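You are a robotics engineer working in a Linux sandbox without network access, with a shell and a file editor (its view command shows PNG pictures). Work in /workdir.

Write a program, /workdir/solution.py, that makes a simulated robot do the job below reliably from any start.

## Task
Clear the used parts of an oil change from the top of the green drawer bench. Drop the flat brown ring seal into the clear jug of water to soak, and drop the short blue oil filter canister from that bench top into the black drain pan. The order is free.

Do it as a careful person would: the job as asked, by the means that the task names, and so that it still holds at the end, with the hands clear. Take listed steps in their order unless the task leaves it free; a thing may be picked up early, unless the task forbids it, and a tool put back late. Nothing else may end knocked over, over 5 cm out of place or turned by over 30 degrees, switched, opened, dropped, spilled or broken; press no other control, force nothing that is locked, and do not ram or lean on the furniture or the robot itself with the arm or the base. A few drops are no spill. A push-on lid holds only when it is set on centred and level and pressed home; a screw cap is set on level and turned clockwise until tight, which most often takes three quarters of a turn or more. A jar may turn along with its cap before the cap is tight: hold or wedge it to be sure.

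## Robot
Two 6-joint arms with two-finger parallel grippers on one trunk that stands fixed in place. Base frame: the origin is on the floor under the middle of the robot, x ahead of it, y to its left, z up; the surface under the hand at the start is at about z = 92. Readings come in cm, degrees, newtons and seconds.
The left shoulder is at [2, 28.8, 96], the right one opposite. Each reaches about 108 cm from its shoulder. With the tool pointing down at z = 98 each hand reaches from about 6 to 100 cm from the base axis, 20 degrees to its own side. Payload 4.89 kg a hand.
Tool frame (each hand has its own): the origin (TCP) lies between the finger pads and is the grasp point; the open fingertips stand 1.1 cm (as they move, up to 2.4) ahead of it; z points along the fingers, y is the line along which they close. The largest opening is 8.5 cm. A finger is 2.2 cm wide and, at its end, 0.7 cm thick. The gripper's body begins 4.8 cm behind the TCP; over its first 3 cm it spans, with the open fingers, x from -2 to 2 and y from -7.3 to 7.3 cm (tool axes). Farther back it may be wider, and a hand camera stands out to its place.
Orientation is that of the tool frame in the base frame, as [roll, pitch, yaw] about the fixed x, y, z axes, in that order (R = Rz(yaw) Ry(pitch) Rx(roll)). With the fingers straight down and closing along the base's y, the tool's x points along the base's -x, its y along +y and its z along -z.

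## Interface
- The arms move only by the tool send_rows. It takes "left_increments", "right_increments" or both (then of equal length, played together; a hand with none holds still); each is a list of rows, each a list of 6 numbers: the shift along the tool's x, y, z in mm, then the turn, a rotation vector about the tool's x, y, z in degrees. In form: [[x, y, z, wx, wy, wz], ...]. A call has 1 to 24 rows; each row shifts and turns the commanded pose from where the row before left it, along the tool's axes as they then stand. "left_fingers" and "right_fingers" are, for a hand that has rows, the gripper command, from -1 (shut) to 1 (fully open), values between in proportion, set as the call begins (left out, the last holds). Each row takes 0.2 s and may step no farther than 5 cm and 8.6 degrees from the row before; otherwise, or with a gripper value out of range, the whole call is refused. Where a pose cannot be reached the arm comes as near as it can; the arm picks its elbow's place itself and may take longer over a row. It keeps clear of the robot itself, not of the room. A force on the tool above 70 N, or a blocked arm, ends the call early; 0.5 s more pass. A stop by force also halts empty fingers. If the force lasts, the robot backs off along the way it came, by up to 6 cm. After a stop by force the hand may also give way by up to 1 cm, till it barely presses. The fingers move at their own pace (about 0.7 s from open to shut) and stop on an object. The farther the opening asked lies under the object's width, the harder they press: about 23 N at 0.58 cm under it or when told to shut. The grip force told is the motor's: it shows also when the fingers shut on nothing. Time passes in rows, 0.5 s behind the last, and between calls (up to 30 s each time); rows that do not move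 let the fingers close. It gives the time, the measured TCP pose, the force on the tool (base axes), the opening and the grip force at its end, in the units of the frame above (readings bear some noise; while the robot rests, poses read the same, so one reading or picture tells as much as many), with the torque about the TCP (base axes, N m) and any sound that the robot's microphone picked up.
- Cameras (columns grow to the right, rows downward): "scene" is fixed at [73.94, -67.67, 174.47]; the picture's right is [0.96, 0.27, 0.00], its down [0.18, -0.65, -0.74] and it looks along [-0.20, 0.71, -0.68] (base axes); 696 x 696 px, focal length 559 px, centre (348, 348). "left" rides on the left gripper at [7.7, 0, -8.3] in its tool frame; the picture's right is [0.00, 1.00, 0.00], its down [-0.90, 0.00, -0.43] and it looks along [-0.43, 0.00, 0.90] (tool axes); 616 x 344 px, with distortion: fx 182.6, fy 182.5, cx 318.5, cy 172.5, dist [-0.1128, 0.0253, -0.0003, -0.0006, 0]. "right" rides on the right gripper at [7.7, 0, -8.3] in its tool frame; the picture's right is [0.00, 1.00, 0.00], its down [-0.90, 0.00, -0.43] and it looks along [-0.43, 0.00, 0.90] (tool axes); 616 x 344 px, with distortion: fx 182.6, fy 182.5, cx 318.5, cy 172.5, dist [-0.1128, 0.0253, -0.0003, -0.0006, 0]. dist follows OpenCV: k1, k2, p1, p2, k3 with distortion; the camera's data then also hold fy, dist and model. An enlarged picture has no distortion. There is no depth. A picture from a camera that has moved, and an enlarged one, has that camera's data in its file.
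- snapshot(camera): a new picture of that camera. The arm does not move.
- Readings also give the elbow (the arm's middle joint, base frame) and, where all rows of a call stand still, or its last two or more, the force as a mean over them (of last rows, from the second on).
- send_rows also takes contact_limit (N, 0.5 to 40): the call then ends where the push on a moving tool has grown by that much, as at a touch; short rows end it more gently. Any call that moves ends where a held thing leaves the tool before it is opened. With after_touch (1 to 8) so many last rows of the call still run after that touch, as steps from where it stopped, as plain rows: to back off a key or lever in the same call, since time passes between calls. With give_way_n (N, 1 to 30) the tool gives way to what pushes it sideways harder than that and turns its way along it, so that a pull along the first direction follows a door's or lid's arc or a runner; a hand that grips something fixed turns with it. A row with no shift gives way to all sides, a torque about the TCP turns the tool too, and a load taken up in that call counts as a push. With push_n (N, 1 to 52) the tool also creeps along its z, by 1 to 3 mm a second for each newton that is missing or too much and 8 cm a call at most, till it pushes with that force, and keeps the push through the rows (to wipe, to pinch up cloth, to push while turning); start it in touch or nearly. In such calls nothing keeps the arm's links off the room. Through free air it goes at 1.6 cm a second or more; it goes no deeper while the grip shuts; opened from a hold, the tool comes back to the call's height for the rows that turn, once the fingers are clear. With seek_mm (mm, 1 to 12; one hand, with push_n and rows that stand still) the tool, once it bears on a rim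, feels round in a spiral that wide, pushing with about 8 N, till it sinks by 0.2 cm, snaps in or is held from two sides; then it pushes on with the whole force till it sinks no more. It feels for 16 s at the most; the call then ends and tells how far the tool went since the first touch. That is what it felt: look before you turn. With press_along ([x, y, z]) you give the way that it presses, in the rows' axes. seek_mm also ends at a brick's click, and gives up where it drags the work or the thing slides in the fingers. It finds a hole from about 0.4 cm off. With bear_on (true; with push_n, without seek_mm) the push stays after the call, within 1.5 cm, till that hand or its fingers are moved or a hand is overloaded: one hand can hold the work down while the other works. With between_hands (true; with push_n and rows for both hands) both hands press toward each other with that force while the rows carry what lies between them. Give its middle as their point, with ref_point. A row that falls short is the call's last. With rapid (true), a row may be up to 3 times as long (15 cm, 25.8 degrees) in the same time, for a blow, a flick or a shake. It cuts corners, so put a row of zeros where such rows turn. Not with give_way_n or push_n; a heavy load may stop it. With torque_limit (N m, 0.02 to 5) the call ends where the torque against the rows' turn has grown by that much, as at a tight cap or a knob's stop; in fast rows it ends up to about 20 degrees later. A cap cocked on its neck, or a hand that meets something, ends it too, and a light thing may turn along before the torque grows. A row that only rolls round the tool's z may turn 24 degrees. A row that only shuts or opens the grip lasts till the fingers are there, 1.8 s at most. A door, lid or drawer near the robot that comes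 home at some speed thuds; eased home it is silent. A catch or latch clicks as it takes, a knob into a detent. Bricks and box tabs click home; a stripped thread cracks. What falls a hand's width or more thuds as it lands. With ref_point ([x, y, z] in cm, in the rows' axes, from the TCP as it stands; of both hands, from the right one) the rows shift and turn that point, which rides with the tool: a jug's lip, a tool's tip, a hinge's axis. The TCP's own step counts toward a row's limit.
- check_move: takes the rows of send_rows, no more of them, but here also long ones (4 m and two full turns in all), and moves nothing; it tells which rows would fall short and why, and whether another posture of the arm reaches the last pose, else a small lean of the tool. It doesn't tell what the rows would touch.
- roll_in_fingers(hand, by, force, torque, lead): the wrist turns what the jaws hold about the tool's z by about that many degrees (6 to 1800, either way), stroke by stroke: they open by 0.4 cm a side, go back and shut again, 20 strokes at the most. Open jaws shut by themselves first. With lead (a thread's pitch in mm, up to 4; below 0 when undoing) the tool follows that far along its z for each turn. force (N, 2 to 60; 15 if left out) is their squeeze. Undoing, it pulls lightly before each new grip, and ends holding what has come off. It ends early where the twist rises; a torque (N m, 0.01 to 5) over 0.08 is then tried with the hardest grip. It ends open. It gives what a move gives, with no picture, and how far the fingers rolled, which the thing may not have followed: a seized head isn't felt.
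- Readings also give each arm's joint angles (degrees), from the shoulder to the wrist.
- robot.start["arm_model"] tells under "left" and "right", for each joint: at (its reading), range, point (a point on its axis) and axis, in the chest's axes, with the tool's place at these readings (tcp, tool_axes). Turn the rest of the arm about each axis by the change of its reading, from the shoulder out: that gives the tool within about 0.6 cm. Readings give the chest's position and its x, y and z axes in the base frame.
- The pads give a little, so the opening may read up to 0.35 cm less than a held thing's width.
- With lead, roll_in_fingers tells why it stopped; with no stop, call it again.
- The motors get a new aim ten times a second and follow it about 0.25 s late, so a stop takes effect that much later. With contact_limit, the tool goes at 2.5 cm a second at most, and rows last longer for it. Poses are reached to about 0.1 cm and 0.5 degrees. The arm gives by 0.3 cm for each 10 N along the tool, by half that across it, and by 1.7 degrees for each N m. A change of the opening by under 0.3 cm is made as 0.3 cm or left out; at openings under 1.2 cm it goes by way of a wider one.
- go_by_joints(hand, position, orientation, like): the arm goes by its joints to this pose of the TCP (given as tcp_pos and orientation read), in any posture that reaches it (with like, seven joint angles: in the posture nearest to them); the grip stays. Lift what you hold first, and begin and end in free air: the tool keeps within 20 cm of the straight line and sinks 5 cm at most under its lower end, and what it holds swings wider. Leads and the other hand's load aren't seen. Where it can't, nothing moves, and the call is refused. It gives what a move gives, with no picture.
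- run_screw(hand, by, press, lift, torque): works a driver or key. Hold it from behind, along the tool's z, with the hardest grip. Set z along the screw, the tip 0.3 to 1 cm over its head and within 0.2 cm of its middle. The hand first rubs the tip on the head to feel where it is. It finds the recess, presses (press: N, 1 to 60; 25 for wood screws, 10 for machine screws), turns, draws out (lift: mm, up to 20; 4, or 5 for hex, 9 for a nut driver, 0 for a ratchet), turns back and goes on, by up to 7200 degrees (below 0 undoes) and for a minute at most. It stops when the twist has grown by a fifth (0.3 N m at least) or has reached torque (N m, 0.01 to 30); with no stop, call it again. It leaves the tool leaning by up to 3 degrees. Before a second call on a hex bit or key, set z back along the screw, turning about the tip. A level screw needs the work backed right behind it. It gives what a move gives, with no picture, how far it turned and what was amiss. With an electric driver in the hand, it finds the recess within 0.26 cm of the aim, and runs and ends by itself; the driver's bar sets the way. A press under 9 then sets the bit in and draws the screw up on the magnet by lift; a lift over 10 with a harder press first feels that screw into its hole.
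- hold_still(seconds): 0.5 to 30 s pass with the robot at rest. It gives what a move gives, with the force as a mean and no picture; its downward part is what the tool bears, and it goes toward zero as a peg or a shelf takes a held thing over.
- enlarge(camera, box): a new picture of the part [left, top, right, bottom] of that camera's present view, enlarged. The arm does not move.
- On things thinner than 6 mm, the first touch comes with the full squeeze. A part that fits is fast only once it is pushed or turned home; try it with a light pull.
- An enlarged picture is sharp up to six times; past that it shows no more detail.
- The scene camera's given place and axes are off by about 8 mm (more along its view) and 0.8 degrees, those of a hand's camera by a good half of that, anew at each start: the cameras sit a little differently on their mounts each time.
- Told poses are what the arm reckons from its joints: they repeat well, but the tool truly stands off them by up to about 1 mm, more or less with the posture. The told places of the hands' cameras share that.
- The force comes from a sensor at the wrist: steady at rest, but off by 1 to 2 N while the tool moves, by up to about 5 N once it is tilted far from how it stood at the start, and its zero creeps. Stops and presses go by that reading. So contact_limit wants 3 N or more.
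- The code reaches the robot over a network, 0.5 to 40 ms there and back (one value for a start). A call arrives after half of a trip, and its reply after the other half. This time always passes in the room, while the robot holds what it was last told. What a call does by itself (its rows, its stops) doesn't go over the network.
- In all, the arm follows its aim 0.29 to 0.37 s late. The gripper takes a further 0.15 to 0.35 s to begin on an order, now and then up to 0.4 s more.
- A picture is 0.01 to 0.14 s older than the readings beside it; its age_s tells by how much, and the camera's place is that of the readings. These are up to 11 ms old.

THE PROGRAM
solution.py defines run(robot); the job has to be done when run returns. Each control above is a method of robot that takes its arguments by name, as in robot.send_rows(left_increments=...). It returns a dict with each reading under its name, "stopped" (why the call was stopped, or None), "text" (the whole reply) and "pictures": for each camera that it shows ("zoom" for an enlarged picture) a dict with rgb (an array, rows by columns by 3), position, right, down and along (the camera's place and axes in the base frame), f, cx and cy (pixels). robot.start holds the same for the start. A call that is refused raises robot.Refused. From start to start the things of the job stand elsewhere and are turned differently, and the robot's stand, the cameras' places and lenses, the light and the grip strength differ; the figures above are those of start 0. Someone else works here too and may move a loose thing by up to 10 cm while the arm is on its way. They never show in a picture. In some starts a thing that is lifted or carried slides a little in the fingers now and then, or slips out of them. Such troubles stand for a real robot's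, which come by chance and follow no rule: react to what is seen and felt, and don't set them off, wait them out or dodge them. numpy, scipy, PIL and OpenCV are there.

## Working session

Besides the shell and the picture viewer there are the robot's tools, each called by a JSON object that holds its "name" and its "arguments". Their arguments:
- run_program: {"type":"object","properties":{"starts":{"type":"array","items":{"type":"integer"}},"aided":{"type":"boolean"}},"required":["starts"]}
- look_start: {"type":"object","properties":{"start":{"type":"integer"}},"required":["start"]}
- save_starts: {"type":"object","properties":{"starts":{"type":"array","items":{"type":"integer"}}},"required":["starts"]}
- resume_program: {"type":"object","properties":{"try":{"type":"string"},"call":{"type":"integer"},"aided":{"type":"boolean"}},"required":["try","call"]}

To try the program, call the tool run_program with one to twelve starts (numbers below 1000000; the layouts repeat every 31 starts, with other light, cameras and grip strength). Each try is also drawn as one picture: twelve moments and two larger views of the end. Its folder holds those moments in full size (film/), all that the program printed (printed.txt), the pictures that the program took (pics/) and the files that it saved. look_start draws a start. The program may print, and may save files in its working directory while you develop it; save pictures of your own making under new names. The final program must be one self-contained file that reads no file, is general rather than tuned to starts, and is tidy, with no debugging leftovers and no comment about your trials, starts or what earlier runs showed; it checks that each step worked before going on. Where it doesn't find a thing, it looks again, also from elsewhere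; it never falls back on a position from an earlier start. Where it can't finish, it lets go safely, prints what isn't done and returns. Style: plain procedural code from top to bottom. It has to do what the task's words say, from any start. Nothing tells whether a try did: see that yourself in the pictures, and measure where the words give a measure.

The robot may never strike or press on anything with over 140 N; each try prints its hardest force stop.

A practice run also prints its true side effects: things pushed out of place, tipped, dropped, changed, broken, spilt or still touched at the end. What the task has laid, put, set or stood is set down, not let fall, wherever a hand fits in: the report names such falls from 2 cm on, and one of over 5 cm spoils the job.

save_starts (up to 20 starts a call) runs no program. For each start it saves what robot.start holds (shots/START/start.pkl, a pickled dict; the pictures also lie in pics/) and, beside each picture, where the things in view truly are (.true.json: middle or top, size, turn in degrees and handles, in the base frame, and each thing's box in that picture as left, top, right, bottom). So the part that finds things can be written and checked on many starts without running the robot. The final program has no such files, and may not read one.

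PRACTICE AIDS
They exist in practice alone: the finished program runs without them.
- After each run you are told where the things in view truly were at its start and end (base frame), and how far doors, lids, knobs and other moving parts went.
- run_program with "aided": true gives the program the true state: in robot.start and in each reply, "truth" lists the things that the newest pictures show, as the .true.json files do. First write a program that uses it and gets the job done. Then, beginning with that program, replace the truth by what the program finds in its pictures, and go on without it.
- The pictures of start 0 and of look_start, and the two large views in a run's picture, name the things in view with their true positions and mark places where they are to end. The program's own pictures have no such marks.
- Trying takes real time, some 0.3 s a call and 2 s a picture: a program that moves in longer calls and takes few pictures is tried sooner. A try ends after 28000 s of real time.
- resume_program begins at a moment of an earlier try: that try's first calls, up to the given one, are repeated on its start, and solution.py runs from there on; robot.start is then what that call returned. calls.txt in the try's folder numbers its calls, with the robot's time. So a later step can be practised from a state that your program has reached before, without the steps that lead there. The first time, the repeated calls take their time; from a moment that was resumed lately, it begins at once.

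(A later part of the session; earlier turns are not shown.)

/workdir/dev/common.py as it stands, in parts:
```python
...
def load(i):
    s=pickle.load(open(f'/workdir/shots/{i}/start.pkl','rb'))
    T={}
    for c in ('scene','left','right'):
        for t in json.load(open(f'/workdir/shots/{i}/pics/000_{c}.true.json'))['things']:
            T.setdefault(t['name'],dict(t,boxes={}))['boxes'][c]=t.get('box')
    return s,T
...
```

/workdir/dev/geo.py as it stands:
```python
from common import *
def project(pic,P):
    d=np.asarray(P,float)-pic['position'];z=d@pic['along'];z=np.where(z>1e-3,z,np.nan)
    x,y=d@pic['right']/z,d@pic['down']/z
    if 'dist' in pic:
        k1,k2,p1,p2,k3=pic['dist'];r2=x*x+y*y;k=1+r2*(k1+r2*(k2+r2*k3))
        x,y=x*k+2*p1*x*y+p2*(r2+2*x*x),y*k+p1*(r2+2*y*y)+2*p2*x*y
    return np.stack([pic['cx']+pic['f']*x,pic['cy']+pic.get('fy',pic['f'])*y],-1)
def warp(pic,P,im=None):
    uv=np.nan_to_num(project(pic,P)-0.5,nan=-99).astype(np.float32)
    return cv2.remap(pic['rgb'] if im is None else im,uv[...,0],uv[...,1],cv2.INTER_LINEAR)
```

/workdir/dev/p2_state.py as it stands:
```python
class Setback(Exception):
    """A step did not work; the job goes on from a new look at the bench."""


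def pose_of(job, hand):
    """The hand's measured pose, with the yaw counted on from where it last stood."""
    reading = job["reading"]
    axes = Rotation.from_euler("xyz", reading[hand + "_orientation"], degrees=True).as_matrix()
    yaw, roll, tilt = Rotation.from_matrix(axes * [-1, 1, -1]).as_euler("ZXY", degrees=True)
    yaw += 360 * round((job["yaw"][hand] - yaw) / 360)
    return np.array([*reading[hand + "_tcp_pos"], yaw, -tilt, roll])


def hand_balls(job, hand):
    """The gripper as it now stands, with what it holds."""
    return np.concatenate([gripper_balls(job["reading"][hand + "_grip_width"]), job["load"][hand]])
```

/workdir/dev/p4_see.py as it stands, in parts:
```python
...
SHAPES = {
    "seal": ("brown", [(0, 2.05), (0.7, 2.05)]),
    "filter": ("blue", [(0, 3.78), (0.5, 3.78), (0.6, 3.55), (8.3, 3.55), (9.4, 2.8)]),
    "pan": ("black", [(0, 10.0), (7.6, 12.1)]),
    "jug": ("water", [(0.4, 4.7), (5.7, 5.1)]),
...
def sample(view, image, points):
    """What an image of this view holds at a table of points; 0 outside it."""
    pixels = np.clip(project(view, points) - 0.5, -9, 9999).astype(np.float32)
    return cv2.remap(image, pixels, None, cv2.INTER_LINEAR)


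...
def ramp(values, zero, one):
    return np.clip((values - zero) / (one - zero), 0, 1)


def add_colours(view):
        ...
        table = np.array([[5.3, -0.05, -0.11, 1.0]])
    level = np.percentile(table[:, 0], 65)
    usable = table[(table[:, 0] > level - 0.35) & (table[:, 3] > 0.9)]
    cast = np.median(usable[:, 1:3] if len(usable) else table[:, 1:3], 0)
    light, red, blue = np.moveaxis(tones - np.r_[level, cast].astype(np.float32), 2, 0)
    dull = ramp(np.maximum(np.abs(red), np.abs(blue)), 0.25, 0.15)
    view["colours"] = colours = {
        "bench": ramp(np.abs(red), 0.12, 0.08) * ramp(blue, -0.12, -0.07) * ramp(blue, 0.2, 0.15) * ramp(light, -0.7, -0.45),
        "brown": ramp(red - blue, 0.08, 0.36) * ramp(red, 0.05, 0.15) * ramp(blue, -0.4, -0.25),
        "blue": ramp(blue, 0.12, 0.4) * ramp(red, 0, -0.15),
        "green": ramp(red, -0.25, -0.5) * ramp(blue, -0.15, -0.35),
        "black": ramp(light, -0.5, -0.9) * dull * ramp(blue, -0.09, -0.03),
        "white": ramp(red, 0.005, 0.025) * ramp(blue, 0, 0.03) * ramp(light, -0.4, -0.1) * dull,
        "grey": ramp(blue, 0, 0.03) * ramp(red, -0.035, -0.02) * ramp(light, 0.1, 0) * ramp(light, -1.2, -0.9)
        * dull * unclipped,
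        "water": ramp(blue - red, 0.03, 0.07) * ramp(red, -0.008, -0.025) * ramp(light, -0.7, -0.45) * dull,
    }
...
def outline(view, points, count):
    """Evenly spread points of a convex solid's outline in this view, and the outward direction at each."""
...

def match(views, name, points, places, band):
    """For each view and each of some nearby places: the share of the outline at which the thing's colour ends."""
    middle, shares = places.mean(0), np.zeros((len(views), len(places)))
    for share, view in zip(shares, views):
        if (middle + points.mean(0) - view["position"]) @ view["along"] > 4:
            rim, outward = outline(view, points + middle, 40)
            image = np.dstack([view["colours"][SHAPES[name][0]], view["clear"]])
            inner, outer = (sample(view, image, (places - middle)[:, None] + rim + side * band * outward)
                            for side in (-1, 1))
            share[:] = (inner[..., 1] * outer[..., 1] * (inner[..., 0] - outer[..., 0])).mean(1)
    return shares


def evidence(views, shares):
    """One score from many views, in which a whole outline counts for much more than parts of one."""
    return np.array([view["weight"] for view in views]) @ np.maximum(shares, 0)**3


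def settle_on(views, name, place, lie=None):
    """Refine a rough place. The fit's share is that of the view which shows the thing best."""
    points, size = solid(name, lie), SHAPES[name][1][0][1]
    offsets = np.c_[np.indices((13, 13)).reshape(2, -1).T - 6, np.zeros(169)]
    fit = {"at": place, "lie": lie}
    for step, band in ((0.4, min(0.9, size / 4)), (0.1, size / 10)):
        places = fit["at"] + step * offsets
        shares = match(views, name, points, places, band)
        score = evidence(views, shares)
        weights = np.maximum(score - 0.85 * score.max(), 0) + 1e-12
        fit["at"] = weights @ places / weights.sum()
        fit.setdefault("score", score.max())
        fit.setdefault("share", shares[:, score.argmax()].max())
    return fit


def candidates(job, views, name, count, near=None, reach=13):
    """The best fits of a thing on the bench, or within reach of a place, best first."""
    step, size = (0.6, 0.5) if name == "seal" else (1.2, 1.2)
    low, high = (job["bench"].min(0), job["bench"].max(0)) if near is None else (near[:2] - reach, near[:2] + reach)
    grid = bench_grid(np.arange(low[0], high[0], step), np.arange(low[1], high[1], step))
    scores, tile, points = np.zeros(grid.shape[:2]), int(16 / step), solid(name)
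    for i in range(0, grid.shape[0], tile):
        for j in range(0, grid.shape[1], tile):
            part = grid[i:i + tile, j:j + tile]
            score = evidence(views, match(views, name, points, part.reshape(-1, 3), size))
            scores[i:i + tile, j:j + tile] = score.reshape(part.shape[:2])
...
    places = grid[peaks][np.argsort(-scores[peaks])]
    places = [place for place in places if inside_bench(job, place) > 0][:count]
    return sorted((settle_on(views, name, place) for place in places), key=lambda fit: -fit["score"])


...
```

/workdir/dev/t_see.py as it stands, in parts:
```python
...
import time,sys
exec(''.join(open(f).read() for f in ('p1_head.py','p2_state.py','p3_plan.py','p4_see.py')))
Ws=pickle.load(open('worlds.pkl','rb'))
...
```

```bash
cd /workdir/dev; python3 - <<'E'
s=open('p4_see.py').read()
s=s.replace('''        "brown":''','''        "bare": ramp(np.abs(red), 0.03, 0.02) * ramp(blue, -0.08, -0.05) * ramp(blue, 0.016, 0.008)
        * ramp(light, -0.7, -0.45) * unclipped,
        "brown":''')
a=s.index("def match(");b=s.index("def settle_on(")
s=s[:a]+'''def match(views, name, points, places, band):
    """Score some nearby places of a thing; also give the largest share of its outline in one view.

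    A whole outline counts for much more than parts of one, and bare bench inside it counts against.
    """
    middle = places.mean(0)
    score, doubt, best = np.zeros((3, len(places)))
    for view in views:
        if (middle + points.mean(0) - view["position"]) @ view["along"] < 4:
            continue
        rim, outward = outline(view, points + middle, 40)
        image = np.dstack([view["colours"][SHAPES[name][0]], view["clear"], view["colours"]["bare"]])
        inner, outer = (sample(view, image, (places - middle)[:, None] + rim + side * band * outward) for side in (-1, 1))
        share = np.maximum((inner[..., 1] * outer[..., 1] * (inner[..., 0] - outer[..., 0])).mean(1), 0)
        score += view["weight"] * share**3
        doubt += view["weight"]**2 * np.maximum((inner[..., 1] * inner[..., 2]).mean(1) - 0.25, 0)
        best = np.maximum(best, share)
    return score * np.exp(-3 * doubt), best


'''+s[b:]
s=s.replace('''        shares = match(views, name, points, places, band)
        score = evidence(views, shares)
''','''        score, share = match(views, name, points, places, band)
''').replace("shares[:, score.argmax()].max()","share[score.argmax()]")
s=s.replace("score = evidence(views, match(views, name, points, part.reshape(-1, 3), size))","score = match(views, name, points, part.reshape(-1, 3), size)[0]")
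open('p4_see.py','w').write(s)
E
export OMP_NUM_THREADS=1 OPENBLAS_NUM_THREADS=1; (python3 t_see.py 0 2 & python3 t_see.py 1 2; wait); python3 t_rep.py; python3 - <<'E'
import pickle,numpy as np
np.set_printoptions(precision=2,suppress=True,linewidth=220)
Ws=pickle.load(open('worlds.pkl','rb')); R={**pickle.load(open('see0.pkl','rb')),**pickle.load(open('see1.pkl','rb'))}
for i in (2,11,23,25,27,30):
    print(i,Ws[i]['gcan'],Ws[i]['wcan'],Ws[i]['back'])
    for n in ('green can','capped can'): print('   ',[(c['at'][:2].round(1).tolist(),round(float(c['score']),2)) for c in R[i][n]])
print([(i,round(float(R[i]['wall'][1]-Ws[i]['back']),1)) for i in R if abs(R[i]['wall'][1]-Ws[i]['back'])>1])
E
```

```text
cam err [ 0.02 -0.04  0.04] [0.33 0.25 0.43] [0.76 0.62 1.36] time 3.9359322286421254
wall [  0.75   0.1   70.71 124.84] [ -0.5   -0.36  69.5  123.  ] [  5.6    0.73  75.   132.5 ]
seal       bias [ 0.04 -0.13] sd [0.18 0.2 ] max [0.52 0.49] score [1.82 2.4  3.25] q [0.94 0.98 1.  ] | false score [0.26 0.29 0.31] q [0.63 0.67 0.76] []
filter     bias [-0.04 -0.08] sd [0.25 0.21] max [0.58 0.6 ] score [0.99 1.67 3.1 ] q [0.82 0.91 1.  ] | false score [0.45 0.49 0.67] q [0.74 0.75 0.78] []
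pan        bias [ 0.16 -0.19] sd [0.23 0.21] max [0.62 0.58] score [1.62 1.78 2.16] q [0.79 0.88 0.93] | false score [0.01 0.01 0.02] q [0.25 0.26 0.32] []
jug        bias [ 0.14 -0.08] sd [0.23 0.23] max [0.62 0.5 ] score [0.27 0.42 0.94] q [0.52 0.61 0.79] | false score [0.1  0.1  0.11] q [0.47 0.49 0.5 ] []
J          bias [-0.05 -0.07] sd [0.17 0.15] max [0.35 0.39] score [0.91 0.96 0.99] q [0.97 0.99 1.  ] | false score [0] q [0] []
JZ         bias [0.02 0.01] sd [0.17 0.15] max [0.43 0.4 ] score [0.95 0.99 1.  ] q [0.98 1.   1.  ] | false score [0] q [0] []
green can  bias [-0.07  0.09] sd [0.32 0.23] max [0.78 0.58] score [0.16 0.22 0.85] q [0.48 0.55 0.77] | false score [0.44 0.45 0.48] q [0.65 0.71 0.72] [(2, 'rank', 2), (11, 'rank', 2), (23, 'rank', 2), (27, 'rank', 1), (30, 'rank', 2)]
capped can bias [-0.18  0.03] sd [0.22 0.23] max [0.62 0.58] score [0.13 0.45 0.67] q [0.52 0.6  0.72] | false score [0.35 0.36 0.42] q [0.54 0.55 0.64] [(25, 'rank', 2)]
bottle     bias [0.19 0.38] sd [0.49 0.35] max [1.33 1.07] score [0.21 0.31 0.4 ] q [0.49 0.5  0.54] | false score [0.32 0.32 0.5 ] q [0.48 0.49 0.51] [(16, 'rank', 1)]
white canister bias [ 0.22 -0.18] sd [0.41 0.29] max [1.03 0.84] score [0.96 1.31 1.9 ] q [0.77 0.87 0.94] | false score [0.72 0.77 0.95] q [0.74 0.75 0.82] []
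piston     bias [-0.01 -0.16] sd [0.35 0.27] max [1.03 0.77] score [0.19 0.89 1.94] q [0.45 0.77 0.92] | false score [0.29 0.29 0.39] q [0.6 0.6 0.6] [(9, 'rank', 4)]
2 [90.11  6.97] [89.8 30.1] 97.9
    [([90.1, -38.1], 0.25), ([89.8, 30.1], 0.21), ([89.7, 7.0], 0.2)]
    [([89.7, 30.1], 0.61), ([90.2, -38.1], 0.16), ([99.2, 45.7], 0.06)]
11 [91.01  6.97] [90.7 30.1] 97.9
    [([90.4, 30.7], 0.31), ([90.7, -36.6], 0.22), ([91.8, 7.2], 0.2)]
    [([90.3, 30.7], 0.84), ([91.3, -38.4], 0.14), ([58.1, -45.6], 0.07)]
23 [95.51  6.97] [95.2 30.1] 103.0
    [([95.8, -38.8], 0.34), ([95.0, 30.0], 0.25), ([95.9, 7.4], 0.16)]
    [([95.1, 29.9], 0.62), ([95.3, -38.1], 0.26), ([103.9, 43.5], 0.09)]
25 [87.31 11.97] [87.  35.1] 97.9
    [([86.9, 12.0], 0.5), ([30.0, -9.3], 0.2), ([86.1, -33.5], 0.16)]
    [([30.4, -8.4], 0.27), ([86.2, -33.6], 0.18), ([86.4, 34.6], 0.13)]
27 [97.31 16.97] [97.  40.1] 108.0
    [([97.2, 40.2], 0.34), ([97.1, 16.7], 0.32), ([96.2, -28.8], 0.14)]
    [([96.8, 40.0], 0.38), ([97.1, -28.1], 0.16), ([108.5, 57.1], 0.09)]
30 [92.41  6.97] [92.1 30.1] 102.9
    [([92.1, -37.9], 0.31), ([91.7, 30.2], 0.23), ([92.9, 7.5], 0.22)]
    [([91.7, 30.2], 0.45), ([92.2, -37.8], 0.22), ([97.2, 32.1], 0.17)]
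[(2, 1.6), (5, 1.2), (11, 5.6), (17, 1.1), (23, 4.5), (27, 1.5)]
```

```bash
cd /workdir/dev; ls -la; cat p1_head.py p2_state.py p3_plan.py
```

```text
total 25040
drwxr-xr-x 2 agent agent    4096 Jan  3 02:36 .
drwxr-xr-x 7 agent agent    4096 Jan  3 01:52 ..
-rw-r--r-- 1 agent agent 3123320 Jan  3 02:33 a.png
-rw-r--r-- 1 agent agent 2243035 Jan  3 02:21 b.png
-rw-r--r-- 1 agent agent    1205 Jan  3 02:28 common.py
-rw-r--r-- 1 agent agent     596 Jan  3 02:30 geo.py
-rw-r--r-- 1 agent agent    1494 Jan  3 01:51 mot.py
-rw-r--r-- 1 agent agent     556 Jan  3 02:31 p1_head.py
-rw-r--r-- 1 agent agent     748 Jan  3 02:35 p2_state.py
-rw-r--r-- 1 agent agent    7110 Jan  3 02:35 p3_plan.py
-rw-r--r-- 1 agent agent   12445 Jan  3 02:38 p4_see.py
-rw-r--r-- 1 agent agent   62045 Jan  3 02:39 see0.pkl
-rw-r--r-- 1 agent agent   57925 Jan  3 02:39 see1.pkl
-rw-r--r-- 1 agent agent 4959904 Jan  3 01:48 sheet0.png
-rw-r--r-- 1 agent agent 5061281 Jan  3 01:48 sheet1.png
-rw-r--r-- 1 agent agent 5181053 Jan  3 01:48 sheet2.png
-rw-r--r-- 1 agent agent 4838351 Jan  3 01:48 sheet3.png
-rw-r--r-- 1 agent agent    2077 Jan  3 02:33 t_col.py
-rw-r--r-- 1 agent agent    1666 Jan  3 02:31 t_feas.py
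-rw-r--r-- 1 agent agent     597 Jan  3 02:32 t_over.py
-rw-r--r-- 1 agent agent    1567 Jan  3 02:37 t_rep.py
-rw-r--r-- 1 agent agent    1388 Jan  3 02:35 t_see.py
-rw-r--r-- 1 agent agent     410 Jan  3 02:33 t_v.py
-rw-r--r-- 1 agent agent   18787 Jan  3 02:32 worlds.pkl
"""Drop the ring seal into the jug of water and the blue oil filter into the drain pan.

Lengths are in cm and angles in degrees, all in the base frame. A hand's pose is
[x, y, z, yaw, tilt, roll]: with all angles zero the fingers point down and the hand's camera
is on the robot's side; tilt turns about the line along which the fingers close.
"""
import cv2
import numpy as np
from scipy import ndimage
from scipy.spatial.transform import Rotation

BENCH_Z = 92.0
HANDS = ("left", "right")
SIDE = {"left": 1, "right": -1}
UP = np.array([0.0, 0.0, 1.0])

class Setback(Exception):
    """A step did not work; the job goes on from a new look at the bench."""


def pose_of(job, hand):
    """The hand's measured pose, with the yaw counted on from where it last stood."""
    reading = job["reading"]
    axes = Rotation.from_euler("xyz", reading[hand + "_orientation"], degrees=True).as_matrix()
    yaw, roll, tilt = Rotation.from_matrix(axes * [-1, 1, -1]).as_euler("ZXY", degrees=True)
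    yaw += 360 * round((job["yaw"][hand] - yaw) / 360)
    return np.array([*reading[hand + "_tcp_pos"], yaw, -tilt, roll])


def hand_balls(job, hand):
    """The gripper as it now stands, with what it holds."""
    return np.concatenate([gripper_balls(job["reading"][hand + "_grip_width"]), job["load"][hand]])


# ---------------------------------------------------------------- the arm and what it may touch

UPPER_ARM, FOREARM, WRIST_ASIDE, WRIST_LINK, TOOL_LENGTH = 42.5, 39.2, 13.4, 10.0, 24.2
OPEN = 8.5


def tool_axes(poses):
    """Rotation matrices of the tool for one pose or many."""
    poses = np.asarray(poses, float)
    angles = np.stack([poses[..., 3], poses[..., 5], -poses[..., 4]], -1)
    return Rotation.from_euler("ZXY", angles, degrees=True).as_matrix() * [-1, 1, -1]


def tip_ahead(opening):
    """How far the fingertips stand ahead of the TCP at this opening."""
    return float(np.interp(opening, [0, 2.1, 4.25, 5.5, 6.85, OPEN], [2.4, 2.4, 2.25, 2.0, 1.7, 1.1]))


def gripper_balls(opening):
    """The gripper as balls [x, y, z, radius] in the tool frame."""
    half, tip = opening / 2, tip_ahead(opening)
    balls = [[0, 0, z, 4.1] for z in (-11, -14, -17.5, -21)] + [[0, 0, -25.7, 4.3], [0, 0, -8.2, 2.2]]
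    balls += [[8.4, 0, -9.4, 2.0], [5.5, 0, -10.5, 1.5]]
    balls += [[-4.4, 0, -9.2, 2.3], [-4.4, 0, -11.8, 2.3], [-4.0, 0, -16.3, 1.3]]
    for side in (-1, 1):
        for x in (-0.65, 0.65):
            balls += [[x, side * (half + y), tip - z, radius]
                      for y, z, radius in ((0.35, 0.45, 0.5), (0.6, 1.5, 0.7), (0.7, 2.8, 0.8), (2.1, 5.2, 1.1))]
            balls += [[x, side * (3.7 + 0.65 * half), tip - 7.4, 1.1], [x, side * (5.3 + 0.28 * half), tip - 9.6, 1.1]]
        balls += [[0, side * (half + 1.1), tip - 4.1, 1.4], [0, side * (0.6 * half + 0.9), tip - 6.5, 2.0]]
    return np.array(balls)


def arm_balls(base, hand, poses, tool_balls):
    """Balls that cover the arm at each pose, and how far the arm stays from its limits (cm)."""
    side, axes = SIDE[hand], tool_axes(poses)
    wrist = poses[:, :3] - TOOL_LENGTH * axes[:, :, 2]
    out = wrist - base
    span = np.hypot(out[:, 0], out[:, 1])
    heading = np.arctan2(out[:, 1], out[:, 0]) + side * np.arcsin(np.minimum(WRIST_ASIDE / span, 1))
    ahead = np.stack([np.cos(heading), np.sin(heading), 0 * heading], -1)
    inward = side * np.cross(ahead, UP)
    link = np.cross(axes[:, :, 2], -side * inward)
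    link /= np.linalg.norm(link, axis=1, keepdims=True)
    cuff = wrist - WRIST_LINK * link - WRIST_ASIDE * inward
    along, rise = ((cuff - base) * ahead).sum(1), cuff[:, 2] - base[2]
    stretch = np.hypot(along, rise)
    bend = np.arccos(np.clip((stretch**2 - UPPER_ARM**2 - FOREARM**2) / (2 * UPPER_ARM * FOREARM), -1, 1))
    lean = np.arctan2(along, rise) - np.arctan2(FOREARM * np.sin(bend), UPPER_ARM + FOREARM * np.cos(bend))
    elbow = base + UPPER_ARM * (np.sin(lean)[:, None] * ahead + np.cos(lean)[:, None] * UP)
    twist = np.degrees(np.arctan2((axes[:, :, 1] * link).sum(1), (axes[:, :, 0] * link).sum(1))) % 360 - 180
    twist += 360 * np.round((poses[:, 3] - np.degrees(heading) - twist) / 360)
    slack = np.minimum.reduce([UPPER_ARM + FOREARM - 0.5 - stretch, stretch - 22, span - WRIST_ASIDE - 8,
                               (171 - np.abs(twist)) / 2])
    links = [(base + (elbow - base) * t + 13.8 * inward, 5.3) for t in (0.6, 0.75, 0.9)]
    links += [(elbow + t * inward, 6.0) for t in (2.5, 8.5, 14.5)]
    links += [(elbow + (cuff - elbow) * t + 0.7 * inward, 4.2) for t in np.linspace(0.12, 0.9, 8)]
    links += [(cuff + t * inward, 4.4) for t in (-1.5, 2.5, 6.5, 10)]
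    links += [(wrist - t * link, 4.4) for t in (0, 4, 8, 11.5)]
    centres = poses[:, None, :3] + np.einsum("nij,mj->nmi", axes, tool_balls[:, :3])
    centres = np.concatenate([centres, np.stack([centre for centre, _ in links], 1)], 1)
    return centres.astype(np.float32), np.r_[tool_balls[:, 3], [radius for _, radius in links]], slack


def room_left(job, hand, poses, tool_balls, ignore=None):
    """For each pose: the gap to the nearest thing or the wall, and the slack to the arm's limits."""
    centres, radii, slack = arm_balls(job["base"][hand], hand, np.atleast_2d(poses), tool_balls)
    x, y, height = centres[..., 0], centres[..., 1], centres[..., 2] - np.float32(BENCH_Z)
    normal, offset = job["wall"]
    hung = np.interp(height, [6, 8, 28, 31], [0, 1.2, 1.2, 4.0])
    gap = offset - x * normal[0] - y * normal[1] - hung
    gap = np.minimum(gap, height + 3.0)
    for name, x0, y0, inner, outer, top in obstacles(job):
        if name != ignore:
            distance = np.sqrt((x - np.float32(x0))**2 + (y - np.float32(y0))**2)
            beside, above = np.maximum(distance - outer, inner - distance), height - top
            outside = np.sqrt(np.maximum(beside, 0)**2 + np.maximum(above, 0)**2)
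            gap = np.minimum(gap, outside + np.minimum(np.maximum(beside, above), 0))
    return (gap - radii).min(1), slack


def unease(gap, slack):
    """A cost that grows as a pose comes near to things or to the arm's limits."""
    return (np.maximum(4.0 - gap, 0)**2 + 60 * np.maximum(1.0 - gap, 0)
            + np.maximum(2.0 - slack, 0)**2 + 200 * np.maximum(-slack, 0))


def travel(steps):
    """The length of steps between poses, with turns counted as the way of the hand's rim."""
    return np.sqrt((steps[..., :3]**2).sum(-1) + ((0.2 * steps[..., 3:])**2).sum(-1))


def plan_path(job, hand, start, goal, tool_balls, carrying=False):
    """A roomy way from start to goal over three waypoints: (poses, smallest gap, cost)."""
    random = np.random.default_rng(0)
    anchors = np.array([start, (start + goal) / 2, goal])
    spread = np.tile([7.0, 7.0, 5.0, 14.0, 0.0 if carrying else 8.0, 0.0], (3, 1))
    tries = []
    for height in (0, 11, 15, 20, 25, 30, 35):
        for back in (0, 0.6, 1.2):
            via = anchors.copy()
            via[:, 2] = np.maximum(via[:, 2], BENCH_Z + height)
            inward = job["base"][hand][:2] - via[:, :2]
            far = np.linalg.norm(inward, axis=1, keepdims=True)
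            via[:, :2] += inward / far * (far > 70) * back * (via[:, 2:3] - anchors[:, 2:3])
            tries.append(via)
    tries = np.array(tries)
    share = (np.arange(12)[:, None] + 0.5) / 12
    for _ in range(6):
        paths = np.concatenate([np.tile(start, (len(tries), 1, 1)), tries, np.tile(goal, (len(tries), 1, 1))], 1)
        steps = np.diff(paths, axis=1)
        poses = paths[:, :-1, None] + steps[:, :, None] * share
        cost = unease(*room_left(job, hand, poses.reshape(-1, 6), tool_balls)).reshape(poses.shape[:3])
        lengths = travel(steps)
        load = 0.06 * (poses[..., 2] - BENCH_Z) if carrying else 0.1 * np.maximum(BENCH_Z + 20 - poses[..., 2], 0)
        cost = ((1 + load + 2 * cost).mean(2) * lengths).sum(1) + 5 * cost.max((1, 2))
        order = np.argsort(cost)[:6]
        path, least = paths[order[0]], cost[order[0]]
        moved = spread * random.normal(size=(60, 3, 6)) * (random.random((60, 3, 1)) < 0.5)
        tries = np.concatenate([tries[order], np.tile(tries[order], (10, 1, 1)) + moved])
        spread *= 0.75
    poses = np.concatenate([np.linspace(a, b, int(travel(b - a)) + 2) for a, b in zip(path, path[1:])])
    gap, slack = room_left(job, hand, poses, tool_balls)
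    return path, (gap.min() if slack.min() > -0.3 else -np.inf), least
```

```bash
cd /workdir/dev; cat p4_see.py
```

```text
# ---------------------------------------------------------------- seeing

# Round things by their colour and their profile, as (height, radius) pairs.
SHAPES = {
    "seal": ("brown", [(0, 2.05), (0.7, 2.05)]),
    "filter": ("blue", [(0, 3.78), (0.5, 3.78), (0.6, 3.55), (8.3, 3.55), (9.4, 2.8)]),
    "pan": ("black", [(0, 10.0), (7.6, 12.1)]),
    "jug": ("water", [(0.4, 4.7), (5.7, 5.1)]),
    "green can": ("green and white", [(0, 3.1), (25.5, 3.1)]),
    "capped can": ("black and white", [(0, 3.1), (23.5, 3.1)]),
    "bottle": ("blue", [(0, 4.3), (16.5, 4.3), (19.5, 2)]),
    "white canister": ("white", [(0, 3.7), (10, 3.7), (11, 3)]),
    "piston": ("grey", [(0, 4.0), (6.4, 4.0)]),
}


def project(view, points):
    """Pixel places of points in a picture; far outside it for points behind the camera."""
    local = (np.asarray(points, np.float32) - view["position"].astype(np.float32)) @ np.array(
        [view["right"], view["down"], view["along"]], np.float32).T
    depth = np.maximum(local[..., 2], 0.01)
    x, y = np.clip(local[..., 0] / depth, -9, 9), np.clip(local[..., 1] / depth, -9, 9)
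    if "dist" in view:
        k1, k2, p1, p2, k3 = (float(value) for value in view["dist"])
        r2 = x * x + y * y
        gain = 1 + r2 * (k1 + r2 * (k2 + r2 * k3))
        x, y = (x * gain + 2 * p1 * x * y + p2 * (r2 + 2 * x * x),
                y * gain + p1 * (r2 + 2 * y * y) + 2 * p2 * x * y)
    return np.stack([view["cx"] + view["f"] * x, view["cy"] + view.get("fy", view["f"]) * y], -1)


def sample(view, image, points):
    """What an image of this view holds at a table of points; 0 outside it."""
    pixels = np.clip(project(view, points) - 0.5, -9, 9999).astype(np.float32)
    return cv2.remap(image, pixels, None, cv2.INTER_LINEAR)


def bench_grid(xs, ys):
    """Points of the bench's plane, a row for each x and a column for each y."""
    x, y = np.meshgrid(xs, ys, indexing="ij")
    return np.dstack([x, y, np.full(x.shape, BENCH_Z)])


def ramp(values, zero, one):
    return np.clip((values - zero) / (one - zero), 0, 1)


def add_colours(view):
    """Rate each pixel for each colour, measured against the bench so that the light drops out."""
    rgb = cv2.GaussianBlur(view["rgb"].astype(np.float32), (0, 0), 0.7)
    logs = np.log(rgb + 8)
    tones = np.dstack([logs.mean(2), logs[..., 0] - logs[..., 1], logs[..., 2] - logs[..., 1]])
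    unclipped = ramp(rgb.max(2), 252, 246)
    table = sample(view, np.dstack([tones, unclipped]), bench_grid(np.arange(35, 100, 0.5), np.arange(-60, 65, 0.5)))
    table = table.reshape(-1, 4)
    table = table[(table[:, 0] > 4) & (np.abs(table[:, 1] + 0.05) < 0.15) & (np.abs(table[:, 2] + 0.1) < 0.2)]
    if len(table) < 50:
        table = np.array([[5.3, -0.05, -0.11, 1.0]])
    level = np.percentile(table[:, 0], 65)
    usable = table[(table[:, 0] > level - 0.35) & (table[:, 3] > 0.9)]
    cast = np.median(usable[:, 1:3] if len(usable) else table[:, 1:3], 0)
    light, red, blue = np.moveaxis(tones - np.r_[level, cast].astype(np.float32), 2, 0)
    dull = ramp(np.maximum(np.abs(red), np.abs(blue)), 0.25, 0.15)
    view["colours"] = colours = {
        "bench": ramp(np.abs(red), 0.12, 0.08) * ramp(blue, -0.12, -0.07) * ramp(blue, 0.2, 0.15) * ramp(light, -0.7, -0.45),
        "bare": ramp(np.abs(red), 0.03, 0.02) * ramp(blue, -0.08, -0.05) * ramp(blue, 0.016, 0.008)
        * ramp(light, -0.7, -0.45) * unclipped,
        "brown": ramp(red - blue, 0.08, 0.36) * ramp(red, 0.05, 0.15) * ramp(blue, -0.4, -0.25),
        "blue": ramp(blue, 0.12, 0.4) * ramp(red, 0, -0.15),
        "green": ramp(red, -0.25, -0.5) * ramp(blue, -0.15, -0.35),
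        "black": ramp(light, -0.5, -0.9) * dull * ramp(blue, -0.09, -0.03),
        "white": ramp(red, 0.005, 0.025) * ramp(blue, 0, 0.03) * ramp(light, -0.4, -0.1) * dull,
        "grey": ramp(blue, 0, 0.03) * ramp(red, -0.035, -0.02) * ramp(light, 0.1, 0) * ramp(light, -1.2, -0.9)
        * dull * unclipped,
        "water": ramp(blue - red, 0.03, 0.07) * ramp(red, -0.008, -0.025) * ramp(light, -0.7, -0.45) * dull,
    }
    colours["green and white"] = np.maximum(colours["green"], colours["white"])
    colours["black and white"] = np.maximum(colours["black"], colours["white"])


def hide_balls(view, centres, radii):
    """Mark the pixels that the robot covers."""
    clear = np.ones(view["rgb"].shape[:2], np.uint8)
    turn = np.linspace(0, 2 * np.pi, 12, endpoint=False)[:, None]
    for centre, radius in zip(centres, radii):
        ray = centre - view["position"]
        if ray @ view["along"] > radius + 0.5:
            across = np.cross(ray, view["down"])
            across /= np.linalg.norm(across)
            rim = centre + radius * (np.cos(turn) * across + np.sin(turn) * np.cross(across, ray / np.linalg.norm(ray)))
            cv2.fillConvexPoly(clear, np.clip(project(view, rim), -3000, 3000).astype(np.int32), 0)
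    view["clear"] = clear.astype(np.float32)


def make_view(job, camera, picture):
    """A picture with its camera's place corrected, its colours rated and the robot masked out."""
    view = dict(picture, camera=camera, weight=0.4 if camera == "scene" else 1.0)
    if camera in HANDS:
        view["position"] = picture["position"] - tool_axes(pose_of(job, camera)) @ job["camera error"][camera]
    add_colours(view)
    centres, radii = [], []
    for hand in HANDS:
        balls = arm_balls(job["base"][hand], hand, pose_of(job, hand)[None], hand_balls(job, hand))
        centres.extend(balls[0][0])
        radii.extend(balls[1] + (0.2 if camera == hand else 1.0))
    hide_balls(view, centres, radii)
    return view


def camera_error(shots):
    """How far the open finger pads appear from where they are, in the tool frame.

    shots holds (picture, pose) pairs of one hand; the pads' dark inner faces give sharp edges.
    """
    tip, edges, outward = tip_ahead(OPEN), [], []
    for y in (-OPEN / 2, OPEN / 2):
        edges += [[x, y, tip] for x in np.linspace(-0.8, 0.8, 8)] + [[-1.1, y, tip - z] for z in np.linspace(0.4, 2.4, 8)]
        outward += [[0, -np.sign(y), 0]] * 8 + [[-0.8, -0.6 * np.sign(y), 0]] * 8
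    edges, outward, error = np.array(edges), np.array(outward), np.zeros(3)
    for step in (0.14, 0.03):
        shifts = error + step * (np.indices((17, 17, 17)).reshape(3, -1).T - 8)
        score = np.zeros(len(shifts))
        for picture, pose in shots:
            grey = cv2.GaussianBlur(picture["rgb"].astype(np.float32).mean(2), (0, 0), 0.7)
            for sign in (1, -1):
                points = (shifts[:, None] + edges + sign * (0.04 + step) * outward) @ tool_axes(pose).T + pose[:3]
                score += sign * np.sqrt(sample(picture, grey, points) + 20).mean(1)
        error = shifts[score.argmax()]
    return error


def solid(name, lie=None):
    """Points on a thing's surface about its middle on the bench; lie is its heading if on its side."""
    profile = np.array(SHAPES[name][1], float)
    turn = np.linspace(0, 2 * np.pi, 32, endpoint=False)
    points = np.concatenate([np.stack([r * np.cos(turn), r * np.sin(turn), 0 * turn + z], 1) for z, r in profile])
    if lie is not None:
        points[:, 2] -= profile[-1, 0] / 2
        points = Rotation.from_euler("yz", [90, lie], degrees=True).apply(points) + [0, 0, profile[:, 1].max() - 0.1]
    return points


def outline(view, points, count):
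    """Evenly spread points of a convex solid's outline in this view, and the outward direction at each."""
    rays = points - view["position"]
    middle = rays.mean(0) / np.linalg.norm(rays.mean(0))
    across = np.cross(middle, view["down"])
    flat = rays @ np.array([across, np.cross(middle, across)]).T / np.maximum(rays @ middle, 0.1)[:, None]
    hull = cv2.convexHull(flat.astype(np.float32), returnPoints=False).ravel()
    hull = np.r_[hull, hull[0]]
    way = np.r_[0, np.cumsum(np.linalg.norm(np.diff(flat[hull], axis=0), axis=1))]
    stops = (np.arange(count) + 0.5) * way[-1] / count
    rim = np.stack([np.interp(stops, way, points[hull, axis]) for axis in range(3)], 1)
    outward = np.cross(np.roll(rim, -1, 0) - np.roll(rim, 1, 0), rim - view["position"])
    outward *= np.sign((outward * (rim - points.mean(0))).sum(1, keepdims=True))
    return rim, outward / np.maximum(np.linalg.norm(outward, axis=1, keepdims=True), 1e-9)


def match(views, name, points, places, band):
    """Score some nearby places of a thing; also give the largest share of its outline in one view.

    A whole outline counts for much more than parts of one, and bare bench inside it counts against.
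    """
    middle = places.mean(0)
    score, doubt, best = np.zeros((3, len(places)))
    for view in views:
        if (middle + points.mean(0) - view["position"]) @ view["along"] < 4:
            continue
        rim, outward = outline(view, points + middle, 40)
        image = np.dstack([view["colours"][SHAPES[name][0]], view["clear"], view["colours"]["bare"]])
        inner, outer = (sample(view, image, (places - middle)[:, None] + rim + side * band * outward) for side in (-1, 1))
        share = np.maximum((inner[..., 1] * outer[..., 1] * (inner[..., 0] - outer[..., 0])).mean(1), 0)
        score += view["weight"] * share**3
        doubt += view["weight"]**2 * np.maximum((inner[..., 1] * inner[..., 2]).mean(1) - 0.25, 0)
        best = np.maximum(best, share)
    return score * np.exp(-3 * doubt), best


def settle_on(views, name, place, lie=None):
    """Refine a rough place. The fit's share is that of the view which shows the thing best."""
    points, size = solid(name, lie), SHAPES[name][1][0][1]
    offsets = np.c_[np.indices((13, 13)).reshape(2, -1).T - 6, np.zeros(169)]
    fit = {"at": place, "lie": lie}
    for step, band in ((0.4, min(0.9, size / 4)), (0.1, size / 10)):
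        places = fit["at"] + step * offsets
        score, share = match(views, name, points, places, band)
        weights = np.maximum(score - 0.85 * score.max(), 0) + 1e-12
        fit["at"] = weights @ places / weights.sum()
        fit.setdefault("score", score.max())
        fit.setdefault("share", share[score.argmax()])
    return fit


def candidates(job, views, name, count, near=None, reach=13):
    """The best fits of a thing on the bench, or within reach of a place, best first."""
    step, size = (0.6, 0.5) if name == "seal" else (1.2, 1.2)
    low, high = (job["bench"].min(0), job["bench"].max(0)) if near is None else (near[:2] - reach, near[:2] + reach)
    grid = bench_grid(np.arange(low[0], high[0], step), np.arange(low[1], high[1], step))
    scores, tile, points = np.zeros(grid.shape[:2]), int(16 / step), solid(name)
    for i in range(0, grid.shape[0], tile):
        for j in range(0, grid.shape[1], tile):
            part = grid[i:i + tile, j:j + tile]
            score = match(views, name, points, part.reshape(-1, 3), size)[0]
            scores[i:i + tile, j:j + tile] = score.reshape(part.shape[:2])
    peaks = (scores == ndimage.maximum_filter(scores, int(8 / step) | 1)) & (scores > 0.005)
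    places = grid[peaks][np.argsort(-scores[peaks])]
    places = [place for place in places if inside_bench(job, place) > 0][:count]
    return sorted((settle_on(views, name, place) for place in places), key=lambda fit: -fit["score"])


def inside_bench(job, place):
    """How far a place lies inside the bench's edge."""
    return cv2.pointPolygonTest(job["bench"], (float(place[0]), float(place[1])), True)


def find_bench(job, views):
    """The bench top's four corners, and the wall as the line along its far edge."""
    grid = bench_grid(np.arange(15, 130, 0.5), np.arange(-110, 110, 0.5))
    votes, sight = 0, 0
    for view in views:
        seen = view["weight"] * sample(view, view["clear"], grid)
        votes, sight = votes + seen * sample(view, view["colours"]["bench"], grid), sight + seen
    pale = cv2.morphologyEx((votes > np.maximum(0.55 * sight, 0.7)).astype(np.uint8), cv2.MORPH_OPEN, np.ones((7, 7)))
    labels, count = ndimage.label(pale)
    if count == 0:
        raise Setback("the bench top is not in sight")
    top = labels == 1 + np.bincount(labels.ravel())[1:].argmax()
    corners = cv2.boxPoints(cv2.minAreaRect(grid[top][:, :2].astype(np.float32)))
    first, second = corners[np.argsort(corners[:, 0])[2:]]
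    normal = np.array([second[1] - first[1], first[0] - second[0]])
    normal *= np.sign(normal[0]) / np.linalg.norm(normal)
    job["bench"], job["wall"] = corners, (normal, float(normal @ first))
```

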